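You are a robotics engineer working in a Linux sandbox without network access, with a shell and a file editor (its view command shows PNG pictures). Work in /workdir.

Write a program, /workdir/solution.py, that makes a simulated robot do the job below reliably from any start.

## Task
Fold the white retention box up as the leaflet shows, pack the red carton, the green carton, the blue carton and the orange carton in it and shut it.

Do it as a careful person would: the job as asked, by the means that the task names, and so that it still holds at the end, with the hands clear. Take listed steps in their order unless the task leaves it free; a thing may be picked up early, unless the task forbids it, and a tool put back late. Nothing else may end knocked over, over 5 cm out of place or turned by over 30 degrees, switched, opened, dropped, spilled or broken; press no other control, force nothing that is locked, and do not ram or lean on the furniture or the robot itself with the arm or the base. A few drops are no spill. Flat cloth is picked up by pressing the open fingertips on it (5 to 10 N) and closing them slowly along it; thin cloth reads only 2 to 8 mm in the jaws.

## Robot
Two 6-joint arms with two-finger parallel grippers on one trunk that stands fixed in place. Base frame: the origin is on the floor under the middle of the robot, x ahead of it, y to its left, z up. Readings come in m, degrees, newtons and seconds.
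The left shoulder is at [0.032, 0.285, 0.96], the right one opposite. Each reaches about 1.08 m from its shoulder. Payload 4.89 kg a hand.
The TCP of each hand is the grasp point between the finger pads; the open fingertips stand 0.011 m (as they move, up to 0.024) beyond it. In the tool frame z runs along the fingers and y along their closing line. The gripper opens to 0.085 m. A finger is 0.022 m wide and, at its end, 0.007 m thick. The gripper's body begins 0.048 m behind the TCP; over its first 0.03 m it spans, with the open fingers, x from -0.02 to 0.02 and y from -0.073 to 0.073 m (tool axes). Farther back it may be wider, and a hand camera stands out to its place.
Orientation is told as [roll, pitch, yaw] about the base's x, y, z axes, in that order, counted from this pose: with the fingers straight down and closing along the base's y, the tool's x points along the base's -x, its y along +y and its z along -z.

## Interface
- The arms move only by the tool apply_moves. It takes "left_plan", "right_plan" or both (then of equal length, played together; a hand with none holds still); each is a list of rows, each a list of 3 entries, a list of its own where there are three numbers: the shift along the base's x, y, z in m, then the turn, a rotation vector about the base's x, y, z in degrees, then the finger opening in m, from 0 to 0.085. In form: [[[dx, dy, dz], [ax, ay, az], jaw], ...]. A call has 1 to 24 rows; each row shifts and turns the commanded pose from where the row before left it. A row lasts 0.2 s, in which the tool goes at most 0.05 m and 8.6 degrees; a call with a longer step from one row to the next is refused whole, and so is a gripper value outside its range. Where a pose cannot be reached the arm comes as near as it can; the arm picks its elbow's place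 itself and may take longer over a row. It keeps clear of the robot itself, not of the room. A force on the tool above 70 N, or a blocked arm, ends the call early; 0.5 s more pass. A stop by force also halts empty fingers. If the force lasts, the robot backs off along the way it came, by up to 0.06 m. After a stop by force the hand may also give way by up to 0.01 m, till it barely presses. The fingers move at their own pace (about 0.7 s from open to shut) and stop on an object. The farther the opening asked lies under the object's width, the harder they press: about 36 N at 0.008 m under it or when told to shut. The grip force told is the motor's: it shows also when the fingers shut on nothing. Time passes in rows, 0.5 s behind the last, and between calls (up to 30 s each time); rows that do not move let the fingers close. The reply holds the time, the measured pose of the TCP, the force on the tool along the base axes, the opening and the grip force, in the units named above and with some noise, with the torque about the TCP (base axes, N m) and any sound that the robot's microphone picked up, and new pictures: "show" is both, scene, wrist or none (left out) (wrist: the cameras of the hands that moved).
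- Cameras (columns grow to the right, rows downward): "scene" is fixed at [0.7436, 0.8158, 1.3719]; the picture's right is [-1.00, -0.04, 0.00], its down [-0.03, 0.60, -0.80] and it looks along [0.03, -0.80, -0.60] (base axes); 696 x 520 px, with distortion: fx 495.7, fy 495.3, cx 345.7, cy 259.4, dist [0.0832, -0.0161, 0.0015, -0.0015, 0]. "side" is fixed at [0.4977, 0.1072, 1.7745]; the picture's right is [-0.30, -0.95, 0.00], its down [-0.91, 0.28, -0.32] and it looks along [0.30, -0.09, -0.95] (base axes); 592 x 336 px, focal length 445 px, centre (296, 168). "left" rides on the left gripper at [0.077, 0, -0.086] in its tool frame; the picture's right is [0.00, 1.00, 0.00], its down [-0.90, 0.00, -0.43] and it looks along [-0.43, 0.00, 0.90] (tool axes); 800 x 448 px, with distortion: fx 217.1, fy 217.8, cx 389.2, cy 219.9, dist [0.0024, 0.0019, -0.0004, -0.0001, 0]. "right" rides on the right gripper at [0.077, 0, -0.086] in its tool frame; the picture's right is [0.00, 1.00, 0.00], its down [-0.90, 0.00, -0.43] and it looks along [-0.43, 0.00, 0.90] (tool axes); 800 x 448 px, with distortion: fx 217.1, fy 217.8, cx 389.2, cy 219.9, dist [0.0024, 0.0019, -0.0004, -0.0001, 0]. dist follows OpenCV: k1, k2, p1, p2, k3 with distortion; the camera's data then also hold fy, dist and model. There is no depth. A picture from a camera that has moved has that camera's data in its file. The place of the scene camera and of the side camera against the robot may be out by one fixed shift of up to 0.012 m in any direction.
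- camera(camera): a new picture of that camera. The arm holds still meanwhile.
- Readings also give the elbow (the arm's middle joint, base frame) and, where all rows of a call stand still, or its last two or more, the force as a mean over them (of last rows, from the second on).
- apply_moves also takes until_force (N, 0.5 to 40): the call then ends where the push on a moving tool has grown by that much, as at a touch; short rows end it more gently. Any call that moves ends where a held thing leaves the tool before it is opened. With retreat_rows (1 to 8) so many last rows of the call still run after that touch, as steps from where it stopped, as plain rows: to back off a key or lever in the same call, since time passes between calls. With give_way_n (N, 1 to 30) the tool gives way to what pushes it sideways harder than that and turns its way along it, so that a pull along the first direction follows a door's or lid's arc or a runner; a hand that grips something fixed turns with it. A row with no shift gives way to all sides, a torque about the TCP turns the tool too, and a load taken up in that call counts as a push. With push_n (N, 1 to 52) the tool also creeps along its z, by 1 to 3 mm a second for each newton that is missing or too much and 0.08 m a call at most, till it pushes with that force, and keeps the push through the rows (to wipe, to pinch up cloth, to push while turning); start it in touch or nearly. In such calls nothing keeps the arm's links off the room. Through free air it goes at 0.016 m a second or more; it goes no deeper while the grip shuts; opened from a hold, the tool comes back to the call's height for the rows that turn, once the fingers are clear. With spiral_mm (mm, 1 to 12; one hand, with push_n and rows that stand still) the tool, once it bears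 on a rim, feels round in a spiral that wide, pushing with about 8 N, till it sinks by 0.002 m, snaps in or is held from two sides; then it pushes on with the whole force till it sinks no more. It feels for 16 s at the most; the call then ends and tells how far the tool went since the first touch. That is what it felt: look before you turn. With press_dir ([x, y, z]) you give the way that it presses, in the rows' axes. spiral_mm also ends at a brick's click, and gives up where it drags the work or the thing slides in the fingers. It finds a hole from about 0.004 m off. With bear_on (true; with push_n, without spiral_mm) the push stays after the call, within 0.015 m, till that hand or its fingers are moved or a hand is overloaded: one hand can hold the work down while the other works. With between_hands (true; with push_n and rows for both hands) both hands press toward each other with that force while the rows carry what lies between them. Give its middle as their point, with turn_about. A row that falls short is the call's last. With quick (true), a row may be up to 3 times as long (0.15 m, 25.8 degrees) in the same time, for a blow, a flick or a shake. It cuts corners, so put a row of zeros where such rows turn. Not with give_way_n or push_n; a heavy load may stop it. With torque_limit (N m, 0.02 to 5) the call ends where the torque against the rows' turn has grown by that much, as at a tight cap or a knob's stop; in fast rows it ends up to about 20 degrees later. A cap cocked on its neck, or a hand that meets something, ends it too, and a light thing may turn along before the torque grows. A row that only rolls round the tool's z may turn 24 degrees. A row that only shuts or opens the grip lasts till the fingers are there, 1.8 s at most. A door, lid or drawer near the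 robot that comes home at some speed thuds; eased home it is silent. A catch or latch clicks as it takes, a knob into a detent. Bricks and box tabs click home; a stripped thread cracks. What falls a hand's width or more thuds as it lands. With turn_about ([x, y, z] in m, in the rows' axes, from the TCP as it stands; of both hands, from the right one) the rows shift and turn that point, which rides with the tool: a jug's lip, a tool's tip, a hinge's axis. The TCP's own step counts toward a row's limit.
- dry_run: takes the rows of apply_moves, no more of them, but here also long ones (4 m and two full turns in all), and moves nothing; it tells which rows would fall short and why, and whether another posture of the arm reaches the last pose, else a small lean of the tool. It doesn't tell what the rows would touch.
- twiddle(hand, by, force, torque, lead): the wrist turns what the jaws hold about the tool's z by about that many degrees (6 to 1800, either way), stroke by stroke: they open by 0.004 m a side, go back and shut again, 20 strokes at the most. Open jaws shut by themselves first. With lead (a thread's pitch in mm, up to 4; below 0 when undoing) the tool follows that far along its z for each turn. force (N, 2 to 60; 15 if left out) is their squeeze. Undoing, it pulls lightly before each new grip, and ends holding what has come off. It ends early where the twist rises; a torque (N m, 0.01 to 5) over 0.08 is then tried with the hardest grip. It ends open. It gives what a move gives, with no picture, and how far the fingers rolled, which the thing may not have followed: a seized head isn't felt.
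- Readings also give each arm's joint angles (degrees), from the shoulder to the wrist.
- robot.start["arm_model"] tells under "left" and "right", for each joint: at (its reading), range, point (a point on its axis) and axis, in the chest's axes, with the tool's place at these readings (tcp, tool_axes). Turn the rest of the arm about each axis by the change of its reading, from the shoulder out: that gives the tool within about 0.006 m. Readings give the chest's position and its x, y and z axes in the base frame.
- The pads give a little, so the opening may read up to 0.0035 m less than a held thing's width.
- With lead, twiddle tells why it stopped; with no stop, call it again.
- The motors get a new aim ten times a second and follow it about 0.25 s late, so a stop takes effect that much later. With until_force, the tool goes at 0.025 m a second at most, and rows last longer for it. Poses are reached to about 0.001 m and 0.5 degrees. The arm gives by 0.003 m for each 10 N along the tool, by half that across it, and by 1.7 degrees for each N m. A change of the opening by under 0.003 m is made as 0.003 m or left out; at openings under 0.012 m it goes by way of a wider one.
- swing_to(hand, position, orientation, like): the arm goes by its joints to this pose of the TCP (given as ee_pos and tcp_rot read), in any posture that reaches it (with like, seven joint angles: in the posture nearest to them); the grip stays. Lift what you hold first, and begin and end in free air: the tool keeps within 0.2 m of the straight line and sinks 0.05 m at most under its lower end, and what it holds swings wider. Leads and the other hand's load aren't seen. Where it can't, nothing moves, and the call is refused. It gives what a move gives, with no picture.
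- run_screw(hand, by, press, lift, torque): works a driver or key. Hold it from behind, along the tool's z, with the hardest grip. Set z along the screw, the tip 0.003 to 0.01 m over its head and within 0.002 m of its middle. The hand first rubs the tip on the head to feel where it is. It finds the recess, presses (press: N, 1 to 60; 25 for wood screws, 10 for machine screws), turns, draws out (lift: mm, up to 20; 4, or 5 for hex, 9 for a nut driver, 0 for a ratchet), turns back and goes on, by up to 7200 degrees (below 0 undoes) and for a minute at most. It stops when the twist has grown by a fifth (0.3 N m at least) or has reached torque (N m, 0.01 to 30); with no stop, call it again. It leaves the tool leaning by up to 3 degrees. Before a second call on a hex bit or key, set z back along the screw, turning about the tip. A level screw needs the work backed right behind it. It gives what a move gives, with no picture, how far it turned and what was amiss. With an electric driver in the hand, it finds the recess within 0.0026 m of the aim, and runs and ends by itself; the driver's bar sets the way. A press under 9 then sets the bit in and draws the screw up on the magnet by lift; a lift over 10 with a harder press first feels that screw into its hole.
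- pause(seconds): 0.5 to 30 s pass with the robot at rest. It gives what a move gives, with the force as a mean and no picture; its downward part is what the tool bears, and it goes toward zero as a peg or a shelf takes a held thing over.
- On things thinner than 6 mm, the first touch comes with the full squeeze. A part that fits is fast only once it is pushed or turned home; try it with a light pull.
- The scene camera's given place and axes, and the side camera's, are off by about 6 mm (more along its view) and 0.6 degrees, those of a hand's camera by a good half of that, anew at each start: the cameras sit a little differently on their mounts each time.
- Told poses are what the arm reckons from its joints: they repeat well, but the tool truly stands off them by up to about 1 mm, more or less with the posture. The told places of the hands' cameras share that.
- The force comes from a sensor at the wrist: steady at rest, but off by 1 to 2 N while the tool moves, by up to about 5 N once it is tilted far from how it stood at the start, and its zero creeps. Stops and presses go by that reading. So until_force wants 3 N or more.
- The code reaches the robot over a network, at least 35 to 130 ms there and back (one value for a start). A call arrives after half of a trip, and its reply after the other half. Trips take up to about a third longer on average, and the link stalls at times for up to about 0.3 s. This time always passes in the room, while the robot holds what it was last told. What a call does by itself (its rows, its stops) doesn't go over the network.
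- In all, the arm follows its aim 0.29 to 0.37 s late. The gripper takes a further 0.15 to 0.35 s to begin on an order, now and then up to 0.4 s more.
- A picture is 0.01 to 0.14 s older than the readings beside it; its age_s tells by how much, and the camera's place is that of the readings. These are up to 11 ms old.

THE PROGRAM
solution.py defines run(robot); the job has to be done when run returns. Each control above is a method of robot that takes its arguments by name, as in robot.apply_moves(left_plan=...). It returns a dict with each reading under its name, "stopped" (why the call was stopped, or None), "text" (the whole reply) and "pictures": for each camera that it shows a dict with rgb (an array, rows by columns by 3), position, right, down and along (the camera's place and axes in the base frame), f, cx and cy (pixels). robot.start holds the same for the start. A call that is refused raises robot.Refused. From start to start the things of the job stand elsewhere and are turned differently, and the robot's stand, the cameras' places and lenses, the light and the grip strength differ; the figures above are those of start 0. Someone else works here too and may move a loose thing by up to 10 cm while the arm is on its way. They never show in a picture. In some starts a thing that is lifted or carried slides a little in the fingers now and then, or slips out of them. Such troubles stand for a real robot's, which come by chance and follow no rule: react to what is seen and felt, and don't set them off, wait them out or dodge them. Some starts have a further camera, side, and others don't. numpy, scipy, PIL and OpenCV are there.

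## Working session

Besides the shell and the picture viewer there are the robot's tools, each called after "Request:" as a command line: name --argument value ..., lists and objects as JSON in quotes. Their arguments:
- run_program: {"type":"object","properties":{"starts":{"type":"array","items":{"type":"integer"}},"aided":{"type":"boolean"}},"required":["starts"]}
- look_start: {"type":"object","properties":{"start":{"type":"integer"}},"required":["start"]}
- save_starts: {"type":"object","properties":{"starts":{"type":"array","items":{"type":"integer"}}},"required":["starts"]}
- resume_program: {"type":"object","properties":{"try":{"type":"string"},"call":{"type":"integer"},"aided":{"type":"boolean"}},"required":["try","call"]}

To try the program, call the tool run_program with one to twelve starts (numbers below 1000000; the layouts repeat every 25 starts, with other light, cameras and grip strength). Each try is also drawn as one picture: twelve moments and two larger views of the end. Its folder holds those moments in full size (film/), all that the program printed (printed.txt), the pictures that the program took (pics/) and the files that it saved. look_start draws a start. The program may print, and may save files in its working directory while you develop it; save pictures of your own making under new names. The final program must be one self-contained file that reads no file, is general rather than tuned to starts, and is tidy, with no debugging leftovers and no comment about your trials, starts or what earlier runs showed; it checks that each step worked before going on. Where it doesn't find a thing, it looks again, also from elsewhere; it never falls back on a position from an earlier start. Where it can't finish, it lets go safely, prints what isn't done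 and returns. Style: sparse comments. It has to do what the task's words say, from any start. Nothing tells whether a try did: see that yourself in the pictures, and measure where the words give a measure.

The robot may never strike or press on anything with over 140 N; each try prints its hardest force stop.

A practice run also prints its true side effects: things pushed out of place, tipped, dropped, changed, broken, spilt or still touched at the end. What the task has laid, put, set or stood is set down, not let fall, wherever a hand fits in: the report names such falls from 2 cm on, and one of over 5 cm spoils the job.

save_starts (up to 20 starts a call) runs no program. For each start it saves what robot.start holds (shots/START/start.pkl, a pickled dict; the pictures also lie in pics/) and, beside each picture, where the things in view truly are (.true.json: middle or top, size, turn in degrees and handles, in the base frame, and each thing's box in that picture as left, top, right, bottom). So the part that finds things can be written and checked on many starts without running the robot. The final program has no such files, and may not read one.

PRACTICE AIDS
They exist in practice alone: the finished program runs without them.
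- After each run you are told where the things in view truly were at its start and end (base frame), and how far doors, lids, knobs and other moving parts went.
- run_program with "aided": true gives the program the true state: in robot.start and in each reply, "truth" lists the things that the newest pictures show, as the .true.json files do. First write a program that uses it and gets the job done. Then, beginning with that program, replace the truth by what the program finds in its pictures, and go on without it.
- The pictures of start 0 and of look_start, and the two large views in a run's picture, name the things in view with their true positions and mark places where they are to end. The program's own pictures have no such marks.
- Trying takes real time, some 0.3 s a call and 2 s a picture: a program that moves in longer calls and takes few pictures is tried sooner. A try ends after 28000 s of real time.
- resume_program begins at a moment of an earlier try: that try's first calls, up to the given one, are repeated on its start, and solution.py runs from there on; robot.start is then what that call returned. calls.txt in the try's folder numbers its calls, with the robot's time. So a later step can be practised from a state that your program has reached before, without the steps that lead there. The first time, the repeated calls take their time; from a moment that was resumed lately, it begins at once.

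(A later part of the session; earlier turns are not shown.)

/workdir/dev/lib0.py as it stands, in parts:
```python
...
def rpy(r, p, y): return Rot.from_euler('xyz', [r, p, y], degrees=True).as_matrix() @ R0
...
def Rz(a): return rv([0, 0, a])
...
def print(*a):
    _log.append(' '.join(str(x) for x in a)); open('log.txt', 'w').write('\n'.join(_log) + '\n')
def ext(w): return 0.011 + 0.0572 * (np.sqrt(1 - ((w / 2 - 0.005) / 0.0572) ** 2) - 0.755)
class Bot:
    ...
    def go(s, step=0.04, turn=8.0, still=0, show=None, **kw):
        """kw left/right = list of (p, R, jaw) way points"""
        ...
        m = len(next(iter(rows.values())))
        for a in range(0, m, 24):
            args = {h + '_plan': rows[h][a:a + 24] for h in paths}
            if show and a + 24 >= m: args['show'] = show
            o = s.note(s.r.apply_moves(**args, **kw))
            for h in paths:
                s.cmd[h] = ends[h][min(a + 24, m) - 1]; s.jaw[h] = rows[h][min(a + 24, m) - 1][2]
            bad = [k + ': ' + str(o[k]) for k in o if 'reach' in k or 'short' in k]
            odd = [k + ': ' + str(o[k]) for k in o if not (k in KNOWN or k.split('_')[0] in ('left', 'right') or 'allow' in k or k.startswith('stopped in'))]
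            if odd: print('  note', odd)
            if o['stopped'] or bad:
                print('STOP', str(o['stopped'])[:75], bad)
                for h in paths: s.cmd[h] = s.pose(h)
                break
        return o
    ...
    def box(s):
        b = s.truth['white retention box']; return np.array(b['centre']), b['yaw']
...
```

```bash
/workdir/last
```

```text
/workdir/runs/010_start19
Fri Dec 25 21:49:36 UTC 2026
hold t=6.3 | l e[-0.4 -0.3  1.5] F[-0.5  0.5  0.5] | r e[ 0.3 -0.3 -7.6] F[-10.9  -2.2  34.9]  box [0.749, -0.095, 0.741] -2.0 0
STOP stopped in row 1 (left hand): the force on the tool changed by as much as w []
table t=9.6 | l e[0. 0. 0.] F[ 0.1 -0.2  2. ] | r e[ 0.6 -0.2 -7.6] F[-10.1  -2.   35.2]  box [0.749, -0.095, 0.741] -2.0 0
[0.004 0.    0.   ] t=10.5 [-0.1572 -0.0298 -0.0004] [-1.   0.3  1.2] [-9.9 -1.9 35. ]  box [0.749, -0.095, 0.741] -2.0 0
[0 0 0] t=11.9 [-0.1531 -0.0299 -0.0004] [-10.8   2.1   2.6] [-2.7 -1.6 33.3]  box [0.751, -0.095, 0.741] -2.0 0
[0.001  0.     0.0074] t=13.7 [-0.1515 -0.0299  0.0049] [-11.6   1.9  -0.8] [ 0.  -0.1 34.4] LS=5.6 box [0.752, -0.095, 0.741] -2.0 0
[0.0016 0.     0.0054] t=15.5 [-0.1506 -0.0296  0.0105] [-12.3   1.7  -1.2] [ 0.9  0.  34.2] LS=11.8 box [0.752, -0.095, 0.741] -2.0 0
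[0.0021 0.     0.0053] t=17.2 [-0.1488 -0.0297  0.0161] [-13.3   1.2  -0.4] [ 1.7  0.2 33.9] LS=18.0 box [0.753, -0.095, 0.741] -2.0 0
[0.0027 0.     0.0051] t=19.0 [-0.1466 -0.0298  0.0218] [-10.8   1.3   0.3] [ 2.1 -0.2 33.9] LS=24.7 box [0.753, -0.095, 0.741] -2.0 0
[0.0032 0.     0.0049] t=20.9 [-0.1438 -0.0298  0.0269] [-11.2   1.6   1.7] [ 2.7  0.1 33.8] LS=31.0 box [0.753, -0.095, 0.741] -2.0 0
[0.0048 0.     0.006 ] t=22.6 [-0.1387 -0.0299  0.0339] [-10.3   1.8   3.6] [ 2.6  0.  33.8] LS=40.4 box [0.753, -0.095, 0.741] -2.0 0
(-0.125, 0.03) t=24.7 [-0.1258 -0.0303  0.0463] [-21.9   8.1  34.6] [ 5.7 -0.5 33.6] LS=62.9 box [0.753, -0.095, 0.741] -2.0 0
(-0.115, 0.035) t=26.7 [-0.1051 -0.0301  0.0515] [-7.8  9.5 60.3] [ 5.6 -0.9 35.1] LS=86.5 box [0.753, -0.095, 0.741] -1.0 0
  note ['stops so far: 1, the hardest at 90 N']
STOP stopped in row 2 (left hand): the force on the tool passed its limit at 90  []
released t=27.7 [-0.1058 -0.0305  0.052 ] [0.8 0.7 0.6] [-1.3  1.   4.5] LS=71.4 box [0.754, -0.095, 0.741] -1.0 0
  note ['stops so far: 1, the hardest at 90 N']
(-0.103, 0.035) t=29.7 [-0.1022 -0.0302  0.0325] [-0.6  0.7  0. ] [-2.4  0.   5.8] LS=43.2 box [0.755, -0.095, 0.741] -1.0 0
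  note ['stops so far: 1, the hardest at 90 N']
released t=31.3 [-0.1501 -0.0299  0.0131] [0.9 0.4 1.6] [-1.8  0.   6. ] LS=12.7 box [0.755, -0.095, 0.741] -1.0 0
  note ['stops so far: 1, the hardest at 90 N']
(-0.085, 0.035) t=34.2 [-0.0855 -0.0306  0.0337] [-1.   1.  -0.9] [-2.1  0.1  5.8] LS=29.2 box [0.755, -0.095, 0.741] -1.0 0
  note ['stops so far: 1, the hardest at 90 N']
released t=36.1 [-0.1498 -0.0302  0.0135] [0.4 1.1 0.9] [-1.6  0.1  5.7] LS=12.9 box [0.755, -0.095, 0.741] -1.0 0
  note ['left hand out of reach, approached as far as the arm can: row 8 (row 8: the arm would meet the other arm; short by 0.004 m and 0.0 degrees)', 'stops so far: 1, the hardest at 90 N']
STOP None ['left hand out of reach, approached as far as the arm can: row 8 (row 8: the arm would meet the other arm; short by 0.004 m and 0.0 degrees)']
(-0.07, 0.028) t=39.4 [-0.0749 -0.0295  0.0278] [-0.7  0.6 -0.1] [-1.4  0.2  5.6] LS=28.2 box [0.755, -0.095, 0.741] -1.0 0
  note ['stops so far: 1, the hardest at 90 N']
released t=42.1 [-0.1493 -0.0301  0.0123] [-0.7 -0.2  0.8] [-1.5  0.6  5.7] LS=11.7 box [0.755, -0.095, 0.741] -1.0 0
  note ['left hand out of reach, approached as far as the arm can: row 8 (row 8: the arm would meet the other arm; short by 0.004 m and 0.0 degrees)', 'stops so far: 1, the hardest at 90 N']
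STOP None ['left hand out of reach, approached as far as the arm can: row 8 (row 8: the arm would meet the other arm; short by 0.004 m and 0.0 degrees)']
(-0.062, 0.018) t=45.5 [-0.0736 -0.0293  0.0235] [-0.1  0.9 -0.4] [-1.4  0.2  5.6] LS=26.6 box [0.755, -0.095, 0.741] -1.0 0
  note ['stops so far: 1, the hardest at 90 N']
released t=47.2 [-0.1503 -0.0304  0.0128] [0.4 0.8 0.9] [-0.8  0.5  5.6] LS=12.3 box [0.755, -0.095, 0.741] -1.0 0
  note ['left hand out of reach, approached as far as the arm can: row 8 (row 8: the arm would meet the other arm; short by 0.011 m and 0.0 degrees)', 'stops so far: 1, the hardest at 90 N']
STOP None ['left hand out of reach, approached as far as the arm can: row 8 (row 8: the arm would meet the other arm; short by 0.011 m and 0.0 degrees)']
(-0.06, 0.01) t=49.6 [-0.0762 -0.0297  0.0227] [-0.2  0.3  0. ] [-0.9  0.5  5.5] LS=26.3 box [0.755, -0.095, 0.741] -1.0 0
  note ['stops so far: 1, the hardest at 90 N']
released t=51.4 [-0.1501 -0.0307  0.0128] [1.2 0.4 0.8] [-0.6  0.6  5.3] LS=12.2 box [0.755, -0.095, 0.741] -1.0 0
 t=51.4 | l e[-0.  -0.6  0.8] F[1.2 0.4 0.8] | r e[ 5.5 -0.7 -6.7] F[-0.6  0.6  5.3] LS=12.1 box [0.755, -0.095, 0.741] -1.0 0
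pause t=57.1 | l e[-0.3 -0.4  0.7] F[0.4 0.6 0.5] | r e[ 5.6 -0.5 -7. ] F[-0.9  0.3  5.6] LS=12.1 box [0.755, -0.095, 0.741] -1.0 0
pause t=62.7 | l e[-0.3 -0.4  0.7] F[0.7 0.5 0.5] | r e[ 5.6 -0.5 -7. ] F[-0.9  0.5  5.6] LS=12.2 box [0.755, -0.095, 0.741] -1.0 0
```

```bash
cd /workdir/dev; python3 - <<'E'
s=open('lib0.py').read()
s=s.replace("k.startswith('stopped in')","k.startswith('stop')")
open('lib0.py','w').write(s)
E
cat > e6.py <<'E'
def run(robot):
    b = Bot(robot)
    c, yaw = b.box(); B = Rz(yaw); c[2] = 0.74
    def W(x, y, z, R, j): 
        R = B @ R; return (c + B @ np.array([x, y, z]) - R[:, 2] * ext(j), R, j)
    b.go(left=[([0.55, 0.5, 1.05], None, 0.085)], right=[W(0.06, -0.14, 0.02, rpy(0, 0, 0), 0.085)], show='wrist')
    b.go(right=[W(-0.02, -0.14, 0.015, rpy(0, 0, 0), 0.085)], show='wrist')
    b.go(right=[W(0.02, 0.0, 0.1, rpy(0, 0, 0), 0.085)], show='wrist')
    b.go(right=[W(-0.04, -0.04, 0.12, rpy(0, 0, 90), 0.085)], show='wrist')
    b.go(right=[W(-0.0, -0.02, 0.02, rpy(0, 0, 90), 0.085)], show='wrist')
    b.go(right=[W(-0.04, -0.04, 0.12, rpy(0, 0, 0), 0.085)])
    b.go(right=[([0.5, -0.5, 1.05], None, 0.085)], left=[W(0.06, 0.2, 0.1, rpy(0, 0, 0), 0.085)], show='wrist')
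    b.go(left=[W(-0.0, 0.22, 0.015, rpy(0, 0, 0), 0.085)], show='wrist')
    b.go(left=[W(-0.03, 0.1, 0.015, rpy(0, 0, 0), 0.085)], show='wrist')
    b.go(left=[W(-0.0, 0.1, 0.12, rpy(0, 0, -90), 0.085)], show='wrist')
    b.go(left=[W(-0.1, 0.1, 0.12, rpy(0, -20, 0), 0.0)], still=3, show='wrist')
E
cat lib0.py e6.py > ../solution.py; for g in egl osmesa; do MUJOCO_GL=$g python3 -c "
import mujoco
m=mujoco.MjModel.from_xml_string('<mujoco><worldbody><geom size=\"1\"/></worldbody></mujoco>'); r=mujoco.Renderer(m,100,100); print('ok')" 2>&1 | tail -1; done
```

```text
AttributeError: 'NoneType' object has no attribute 'eglQueryString'
AttributeError: 'NoneType' object has no attribute 'glGetError'
```

Request:
run_program --starts '[19]' --aided true

```text
start 19: the program ran to its end; ended at 28 s after 11 calls; force stops 0; side effects: none; picture: runs/011_start19/film.png
truly, at the start (base frame, m): white retention box middle [0.749, -0.095, 0.741], turned -2.0 degrees; red carton middle [0.802, 0.389, 0.75], turned -116.0 degrees; white retention box inside top [0.749, -0.093, 0.743], turned -2.0 degrees; green carton middle [0.833, 0.281, 0.75], turned 128.0 degrees; blue carton middle [0.67, -0.389, 0.75], turned -167.0 degrees; orange carton middle [0.922, -0.333, 0.75], turned 96.0 degrees; white retention box left front ear middle [0.628, -0.194, 0.741], turned to -0.0 degrees (shut 90.0, open 0.0); white retention box left lid wing middle [0.648, 0.113, 0.741], turned to 0.0 degrees (shut 90.0, open 0.0); white retention box left back ear middle [0.634, 0.011, 0.741], turned to 0.0 degrees (shut 90.0, open 0.0); white retention box inner wall middle [0.744, -0.257, 0.741], turned to -0.0 degrees (shut 90.0, open 0.0); white retention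 box wall top middle [0.745, -0.228, 0.741], turned to -0.0 degrees (shut 90.0, open 0.0); white retention box front wall middle [0.746, -0.198, 0.741], turned to -0.0 degrees (shut 90.0, open 0.0); white retention box left side middle [0.631, -0.091, 0.741], turned to -0.0 degrees (shut 90.0, open 0.0); white retention box lid middle [0.755, 0.106, 0.741], turned to 0.0 degrees (shut 90.0, open 0.0); white retention box lid flap middle [0.758, 0.2, 0.741], turned to 0.0 degrees (shut 90.0, open 0.0); white retention box back wall middle [0.752, 0.008, 0.741], turned to -0.0 degrees (shut 90.0, open 0.0)
truly, at the end (base frame, m): white retention box middle [0.749, -0.095, 0.741], turned -2.0 degrees; red carton middle [0.802, 0.389, 0.75], turned -116.0 degrees; white retention box inside top [0.749, -0.093, 0.743], turned -2.0 degrees; green carton middle [0.833, 0.281, 0.75], turned 128.0 degrees; blue carton middle [0.67, -0.389, 0.75], turned -167.0 degrees; orange carton middle [0.922, -0.333, 0.75], turned 96.0 degrees; white retention box left back ear middle [0.634, 0.011, 0.741], turned to 0.0 degrees (shut 90.0, open 0.0); white retention box left side middle [0.631, -0.091, 0.741], turned to -0.0 degrees (shut 90.0, open 0.0); white retention box left lid wing middle [0.648, 0.113, 0.741], turned to 0.0 degrees (shut 90.0, open 0.0); white retention box back wall middle [0.752, 0.008, 0.741], turned to -0.0 degrees (shut 90.0, open 0.0); white retention box lid middle [0.755, 0.106, 0.741], turned to 0.0 degrees (shut 90.0, open 0.0); white retention box left front ear middle [0.628, -0.194, 0.741], turned to -0.0 degrees (shut 90.0, open 0.0); white retention box lid flap middle [0.758, 0.2, 0.741], turned to 0.0 degrees (shut 90.0, open 0.0); white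 retention box right back ear middle [0.87, 0.004, 0.741], turned to 0.0 degrees (shut 90.0, open 0.0); white retention box front wall middle [0.746, -0.198, 0.741], turned to -0.0 degrees (shut 90.0, open 0.0); white retention box right lid wing middle [0.862, 0.106, 0.741], turned to 0.0 degrees (shut 90.0, open 0.0)
truly, parts that move: white retention box left front ear turns from 90 (shut) to 0 (open) degrees: -0 at the start, -0 to -0 on the way, -0 at the end; white retention box left lid wing turns from 90 (shut) to 0 (open) degrees: 0 at the start, 0 to 0 on the way, 0 at the end; white retention box left back ear turns from 90 (shut) to 0 (open) degrees: 0 at the start, 0 to 0 on the way, 0 at the end; white retention box inner wall turns from 90 (shut) to 0 (open) degrees: -0 at the start, -0 to -0 on the way, -0 at the end; white retention box wall top turns from 90 (shut) to 0 (open) degrees: -0 at the start, -0 to -0 on the way, -0 at the end; white retention box front wall turns from 90 (shut) to 0 (open) degrees: -0 at the start, -0 to -0 on the way, -0 at the end; white retention box left side turns from 90 (shut) to 0 (open) degrees: -0 at the start, -0 to -0 on the way, -0 at the end; white retention box lid turns from 90 (shut) to 0 (open) degrees: 0 at the start, 0 to 0 on the way, 0 at the end
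```

```bash
cd /workdir/dev; cat > camlib.py <<'E'
import numpy as np, cv2, json, glob, os
from scipy.spatial.transform import Rotation as Rot
def load(png):
    c = json.load(open(png[:-4] + '.json')); c = {k: (np.array(v) if isinstance(v, list) else v) for k, v in c.items()}
    c['rgb'] = cv2.imread(png)[..., ::-1].copy(); return c
def proj(c, P):
    R = np.array([c['right'], c['down'], c['along']]); X = (P - c['position']) @ R.T
    z = np.maximum(X[..., 2], 1e-3); x = X[..., 0] / z; y = X[..., 1] / z; k1, k2, p1, p2, k3 = c.get('dist', np.zeros(5)); r = np.minimum(x * x + y * y, 8)
    g = 1 + k1 * r + k2 * r * r + k3 * r ** 3
    return np.stack([(x * g + 2 * p1 * x * y + p2 * (r + 2 * x * x)) * c['f'] + c['cx'], (y * g + p1 * (r + 2 * y * y) + 2 * p2 * x * y) * c.get('fy', c['f']) + c['cy']], -1)
def lastrun(): return max(glob.glob('/workdir/runs/*'), key=os.path.getmtime)
E
python3 - <<'E'
from camlib import *
d=lastrun(); fs=sorted(f for f in glob.glob(d+'/pics/*.png') if '/000' not in f); print([os.path.basename(f) for f in fs])
a=np.radians(-1.85); B=np.array([[np.cos(a),-np.sin(a),0],[np.sin(a),np.cos(a),0],[0,0,1]]); c0=np.array([0.749,-0.095,0.743])
def rect(f,x0,x1,y0,y1,res):
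    c=load(f); X,Y=np.meshgrid(np.arange(x0,x1,res),np.arange(y0,y1,res),indexing='ij'); uv=proj(c,np.dstack([X,Y,0*X])@B.T+c0).astype('f4')
    im=cv2.remap(c['rgb'],uv[...,0],uv[...,1],cv2.INTER_CUBIC)
    for x in np.arange(np.ceil(x0*100),x1*100):
        for y in np.arange(np.ceil(y0*100),y1*100):
            cv2.circle(im,(round((y/100-y0)/res),round((x/100-x0)/res)),1,(255,0,0),-1)
            if y==np.ceil(y0*100) : cv2.putText(im,'%d'%(x*10),(2,round((x/100-x0)/res)),0,0.4,(255,255,0),1)
            if x==np.ceil(x0*100) and y%2==0: cv2.putText(im,'%d'%(y*10),(round((y/100-y0)/res),12),0,0.4,(255,255,0),1)
    return im
R=[f for f in fs if 'right' in f]; L=[f for f in fs if 'left' in f]
cv2.imwrite('../tmp/a.png',np.hstack([rect(R[1],-0.15,0.02,-0.2,-0.05,0.0002),rect(L[-4],-0.15,0.02,0.11,0.33,0.0002)])[...,::-1])
E
```

```text
['001_left.png', '001_right.png', '002_right.png', '003_right.png', '005_right.png', '006_right.png', '009_left.png', '009_right.png', '010_left.png', '012_left.png', '013_left.png', '014_left.png']
```

View /workdir/tmp/a.png

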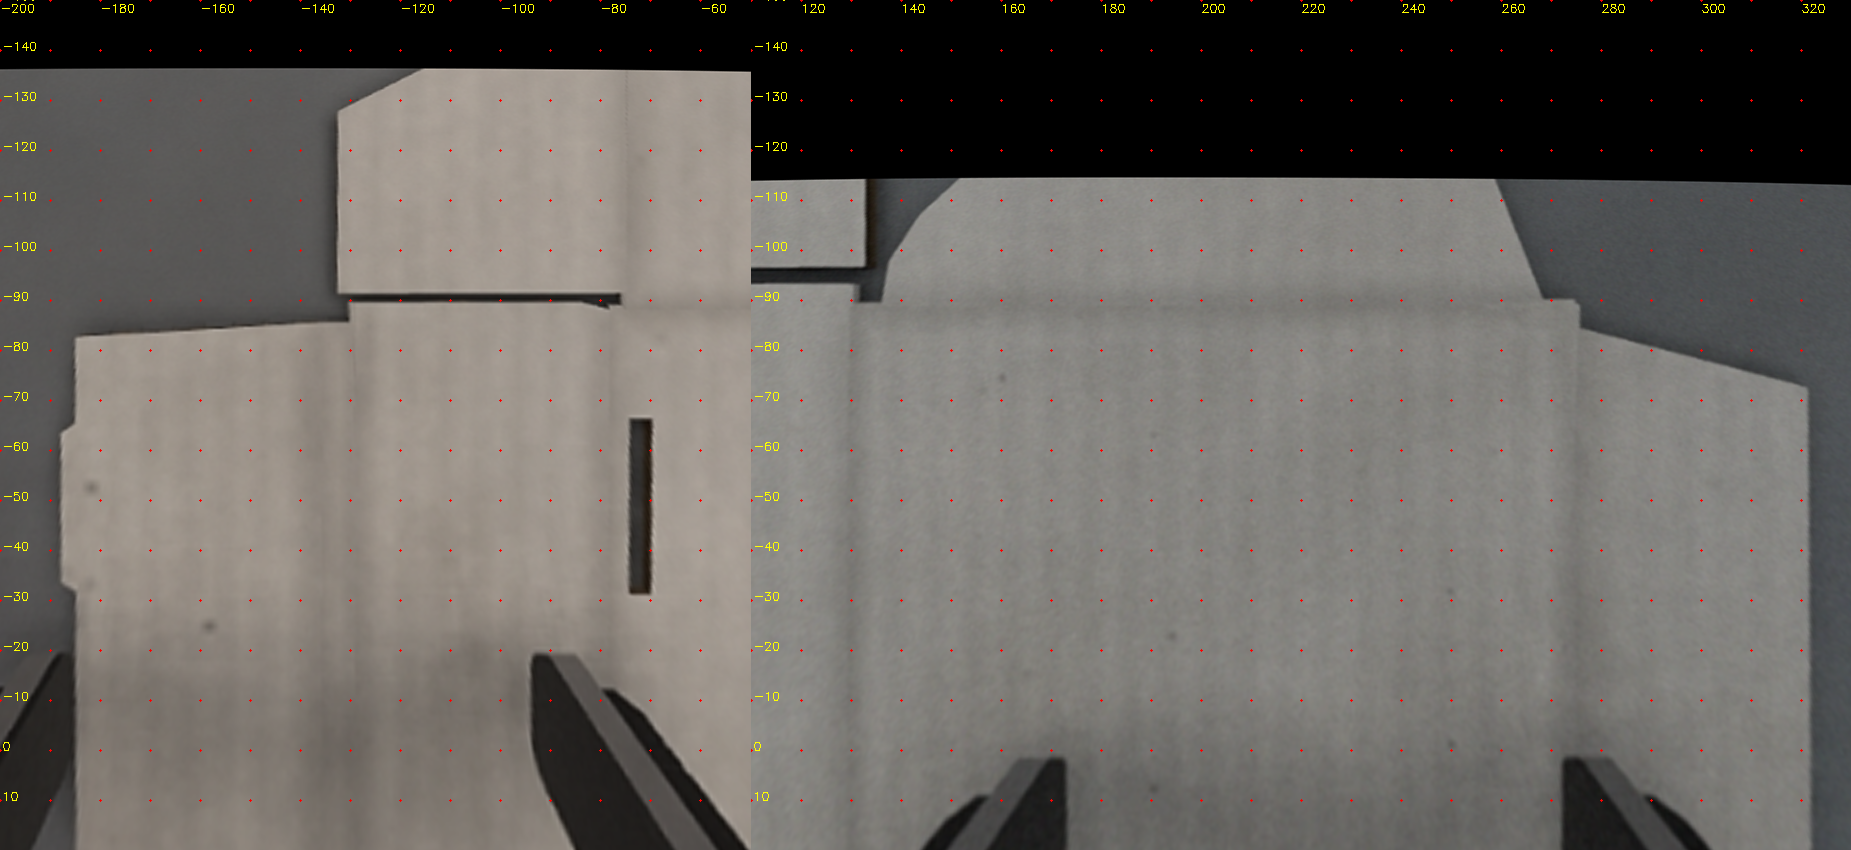

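```bash
cd /workdir/dev; cat > fitgeo.py <<'E'
from camlib import *
from scipy.optimize import least_squares
from scipy.ndimage import map_coordinates
np.set_printoptions(precision=2,suppress=True,linewidth=200)
d='/workdir/runs/011_start19'; fs=sorted(f for f in glob.glob(d+'/pics/*.png') if '/000' not in f and '001_left' not in f and '009_right' not in f)
C=[load(f) for f in fs]; H=[0 if 'left' in f else 1 for f in fs]
G=[cv2.GaussianBlur(c['rgb'].astype('f4').mean(2),(0,0),0.7) for c in C]
# half outline, counter-clockwise for +X half
V=np.array([(0,-184.5),(33,-184.5),(35,-187.5),(63,-187.5),(65,-184.5),(84.5,-184.5),(88,-129.6),(91.4,-129.6),(91.4,-80),
 (93.5,-74),(93.5,-132),(130,-132),(143,-108),(143,-73.2),(144.5,-73.2),(144.5,73.2),(143,73.2),(143,108),(130,132),(93.5,132),(93.5,74),(91.4,80),(91.4,129.7),(87,129.7),(87,134),(96,135.5),(105,141),(113,151),(120,164),(125,178),(127,195),(127,250),(87,266.5),(87,272.7),(82,272.7),(70,316.7),(0,316.7),
 (31,-72),(31,-67.5),(66,-67.5),(66,-72)],float)
E=[(i,i+1) for i in range(36) if i not in (8,20)]+[(37,38),(38,39),(39,40),(40,37)]
def cam(c,m):
    c=dict(c); R=np.array([c['right'],c['down'],c['along']]); c['position']=c['position']+m[:3]/1000@R
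    R=Rot.from_rotvec(np.radians(m[3:])).as_matrix()@R; c['right'],c['down'],c['along']=R; return c
def world(p,Q):
    a=np.radians(p[2]); B=np.array([[np.cos(a),-np.sin(a)],[np.sin(a),np.cos(a)]]); return np.c_[(Q@B.T+p[:2])/1000,np.full(len(Q),0.743)]
x=np.r_[749,-95,-1.85,np.zeros(12),np.zeros(V.size)]
I,J,T,S=[],[],[],[]
for i,j in E:
    L=np.linalg.norm(V[i]-V[j]); n=max(1,int(L/2))
    for t in (np.arange(n)+.5)/n:
        if min(t,1-t)*L>0.9:
            for s in (1,-1): I.append(i);J.append(j);T.append(t);S.append(s)
I,J,T,S=map(np.array,(I,J,T,S))
def pts(x,dt=0):
    W=V+x[15:].reshape(-1,2); Q=W[I]*(1-T-dt)[:,None]+W[J]*(T+dt)[:,None]; Q[:,0]*=S; return world(x,Q)
for it,rng in enumerate((12,8,5,3,3,2,2)):
    obs=[]
    for c,h,g in zip(C,H,G):
        cc=cam(c,x[3+6*h:9+6*h]); u=proj(cc,pts(x)); t=proj(cc,pts(x,0.01))-u; t/=np.linalg.norm(t,axis=1)[:,None]+1e-12
        n=np.c_[-t[:,1],t[:,0]]*S[:,None]
        k=np.arange(-rng-2,rng+2.01,0.25); P=u[:,None]+n[:,None]*k[None,:,None]
        v=map_coordinates(g,[P[...,1],P[...,0]],order=1); gr=v[:,:-8]-v[:,8:]; gr=gr[:,4:-4]
        if it==0 and c is C[0]: print('sign',np.mean(gr.max(1)),np.mean((-gr).max(1)))
        a=np.clip(gr.argmax(1),1,gr.shape[1]-2); r=np.arange(len(a)); m=gr[r,a]
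        off=k[8:-8][a]+0.125*(gr[r,a-1]-gr[r,a+1])/np.minimum(gr[r,a-1]-2*m+gr[r,a+1],-1e-6)
        ok=(m>15)&(u[:,0]>15)&(u[:,0]<785)&(u[:,1]>15)&(u[:,1]<250)&(abs(off)<rng-0.3)&(v.max(1)>110)
        obs.append((ok,u+n*off[:,None],n))
    free=15 if it<3 else len(x)
    def res(y):
        z=x.copy(); z[:free]=y; P=pts(z); out=[]
        for c,h,(ok,u,n) in zip(C,H,obs): out.append(((proj(cam(c,z[3+6*h:9+6*h]),P[ok])-u[ok])*n[ok]).sum(1))
        return np.r_[np.concatenate(out),z[15:]*0.3,z[3:15]*0.05]
    r=least_squares(res,x[:free],loss='soft_l1',f_scale=0.4,max_nfev=12); x[:free]=r.x
    print(it,[o[0].sum() for o in obs],np.median(abs(r.fun)),x[:15])
W=V+x[15:].reshape(-1,2); print([tuple(np.round(w,1).tolist()) for w in W])
k=2; im=cv2.resize(C[k+1]['rgb'],None,fx=2,fy=2); k=3
for u in proj(cam(C[k],x[3+6*H[k]:9+6*H[k]]),pts(x)): cv2.circle(im,(round(u[0]*2+.5),round(u[1]*2+.5)),1,(255,0,0),-1)
cv2.imwrite('../tmp/a.png',im[:700,300:1400,::-1])
E
python3 fitgeo.py
```

```text
sign 21.449642 13.89893
0 [np.int64(103), np.int64(165), np.int64(408), np.int64(471), np.int64(265), np.int64(342), np.int64(145), np.int64(141), np.int64(365), np.int64(598)] 0.8450016131871348 [747.82 -95.53  -2.21  -3.07   1.44   3.55  -0.36   0.12  -0.55   0.37  -4.61  -4.08   0.77   0.08  -0.17]
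1 [np.int64(109), np.int64(170), np.int64(429), np.int64(511), np.int64(337), np.int64(328), np.int64(145), np.int64(169), np.int64(367), np.int64(599)] 0.7893471949949148 [748.13 -95.62  -2.26  -2.33   1.95   4.11  -0.45   0.19  -0.54   0.16  -4.45  -4.57   0.92   0.09  -0.31]
2 [np.int64(110), np.int64(170), np.int64(431), np.int64(511), np.int64(335), np.int64(326), np.int64(135), np.int64(167), np.int64(308), np.int64(568)] 0.752456801699145 [748.14 -95.62  -2.26  -2.39   2.16   4.05  -0.54   0.17  -0.51   0.14  -4.43  -4.56   0.91   0.08  -0.3 ]
3 [np.int64(106), np.int64(163), np.int64(401), np.int64(505), np.int64(284), np.int64(324), np.int64(129), np.int64(142), np.int64(287), np.int64(553)] 0.2332680877934779 [748.74 -95.59  -1.97  -1.49   0.81   3.3   -0.22   0.19  -0.19  -1.01  -3.06  -5.65   0.52  -0.02  -0.1 ]
4 [np.int64(109), np.int64(170), np.int64(435), np.int64(485), np.int64(338), np.int64(326), np.int64(143), np.int64(176), np.int64(309), np.int64(566)] 0.23160359494215116 [748.8  -95.44  -1.97  -1.45   0.86   3.19  -0.22   0.18  -0.18  -1.07  -3.02  -5.73   0.51  -0.03  -0.1 ]
5 [np.int64(107), np.int64(171), np.int64(435), np.int64(485), np.int64(338), np.int64(326), np.int64(141), np.int64(182), np.int64(339), np.int64(579)] 0.23106855079374006 [748.81 -95.55  -1.98  -1.45   0.87   3.21  -0.22   0.19  -0.19  -1.06  -3.04  -5.73   0.52  -0.02  -0.11]
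6 [np.int64(107), np.int64(171), np.int64(432), np.int64(485), np.int64(338), np.int64(325), np.int64(140), np.int64(201), np.int64(368), np.int64(600)] 0.231172087681004 [748.82 -95.56  -1.99  -1.47   0.91   3.24  -0.23   0.19  -0.19  -1.05  -3.05  -5.72   0.52  -0.02  -0.11]
[(-0.0, -187.1), (32.9, -187.1), (34.9, -190.2), (65.9, -190.3), (67.9, -187.2), (85.9, -187.2), (89.0, -129.9), (93.0, -129.8), (93.1, -80.0), (94.9, -74.0), (94.9, -132.7), (132.6, -132.6), (142.7, -112.3), (142.5, -73.2), (144.6, -73.2), (144.6, 73.2), (142.9, 73.2), (142.7, 112.9), (132.4, 132.8), (94.9, 133.4), (94.8, 74.0), (91.6, 80.0), (91.7, 130.2), (87.8, 130.2), (87.8, 136.2), (95.8, 137.8), (104.7, 143.5), (113.3, 152.7), (121.6, 165.1), (129.6, 180.2), (132.1, 190.2), (132.0, 248.5), (88.3, 265.9), (88.4, 272.7), (82.6, 273.0), (70.9, 317.7), (-0.0, 317.8), (31.9, -71.9), (32.1, -67.3), (68.8, -67.4), (68.7, -72.0)]
```

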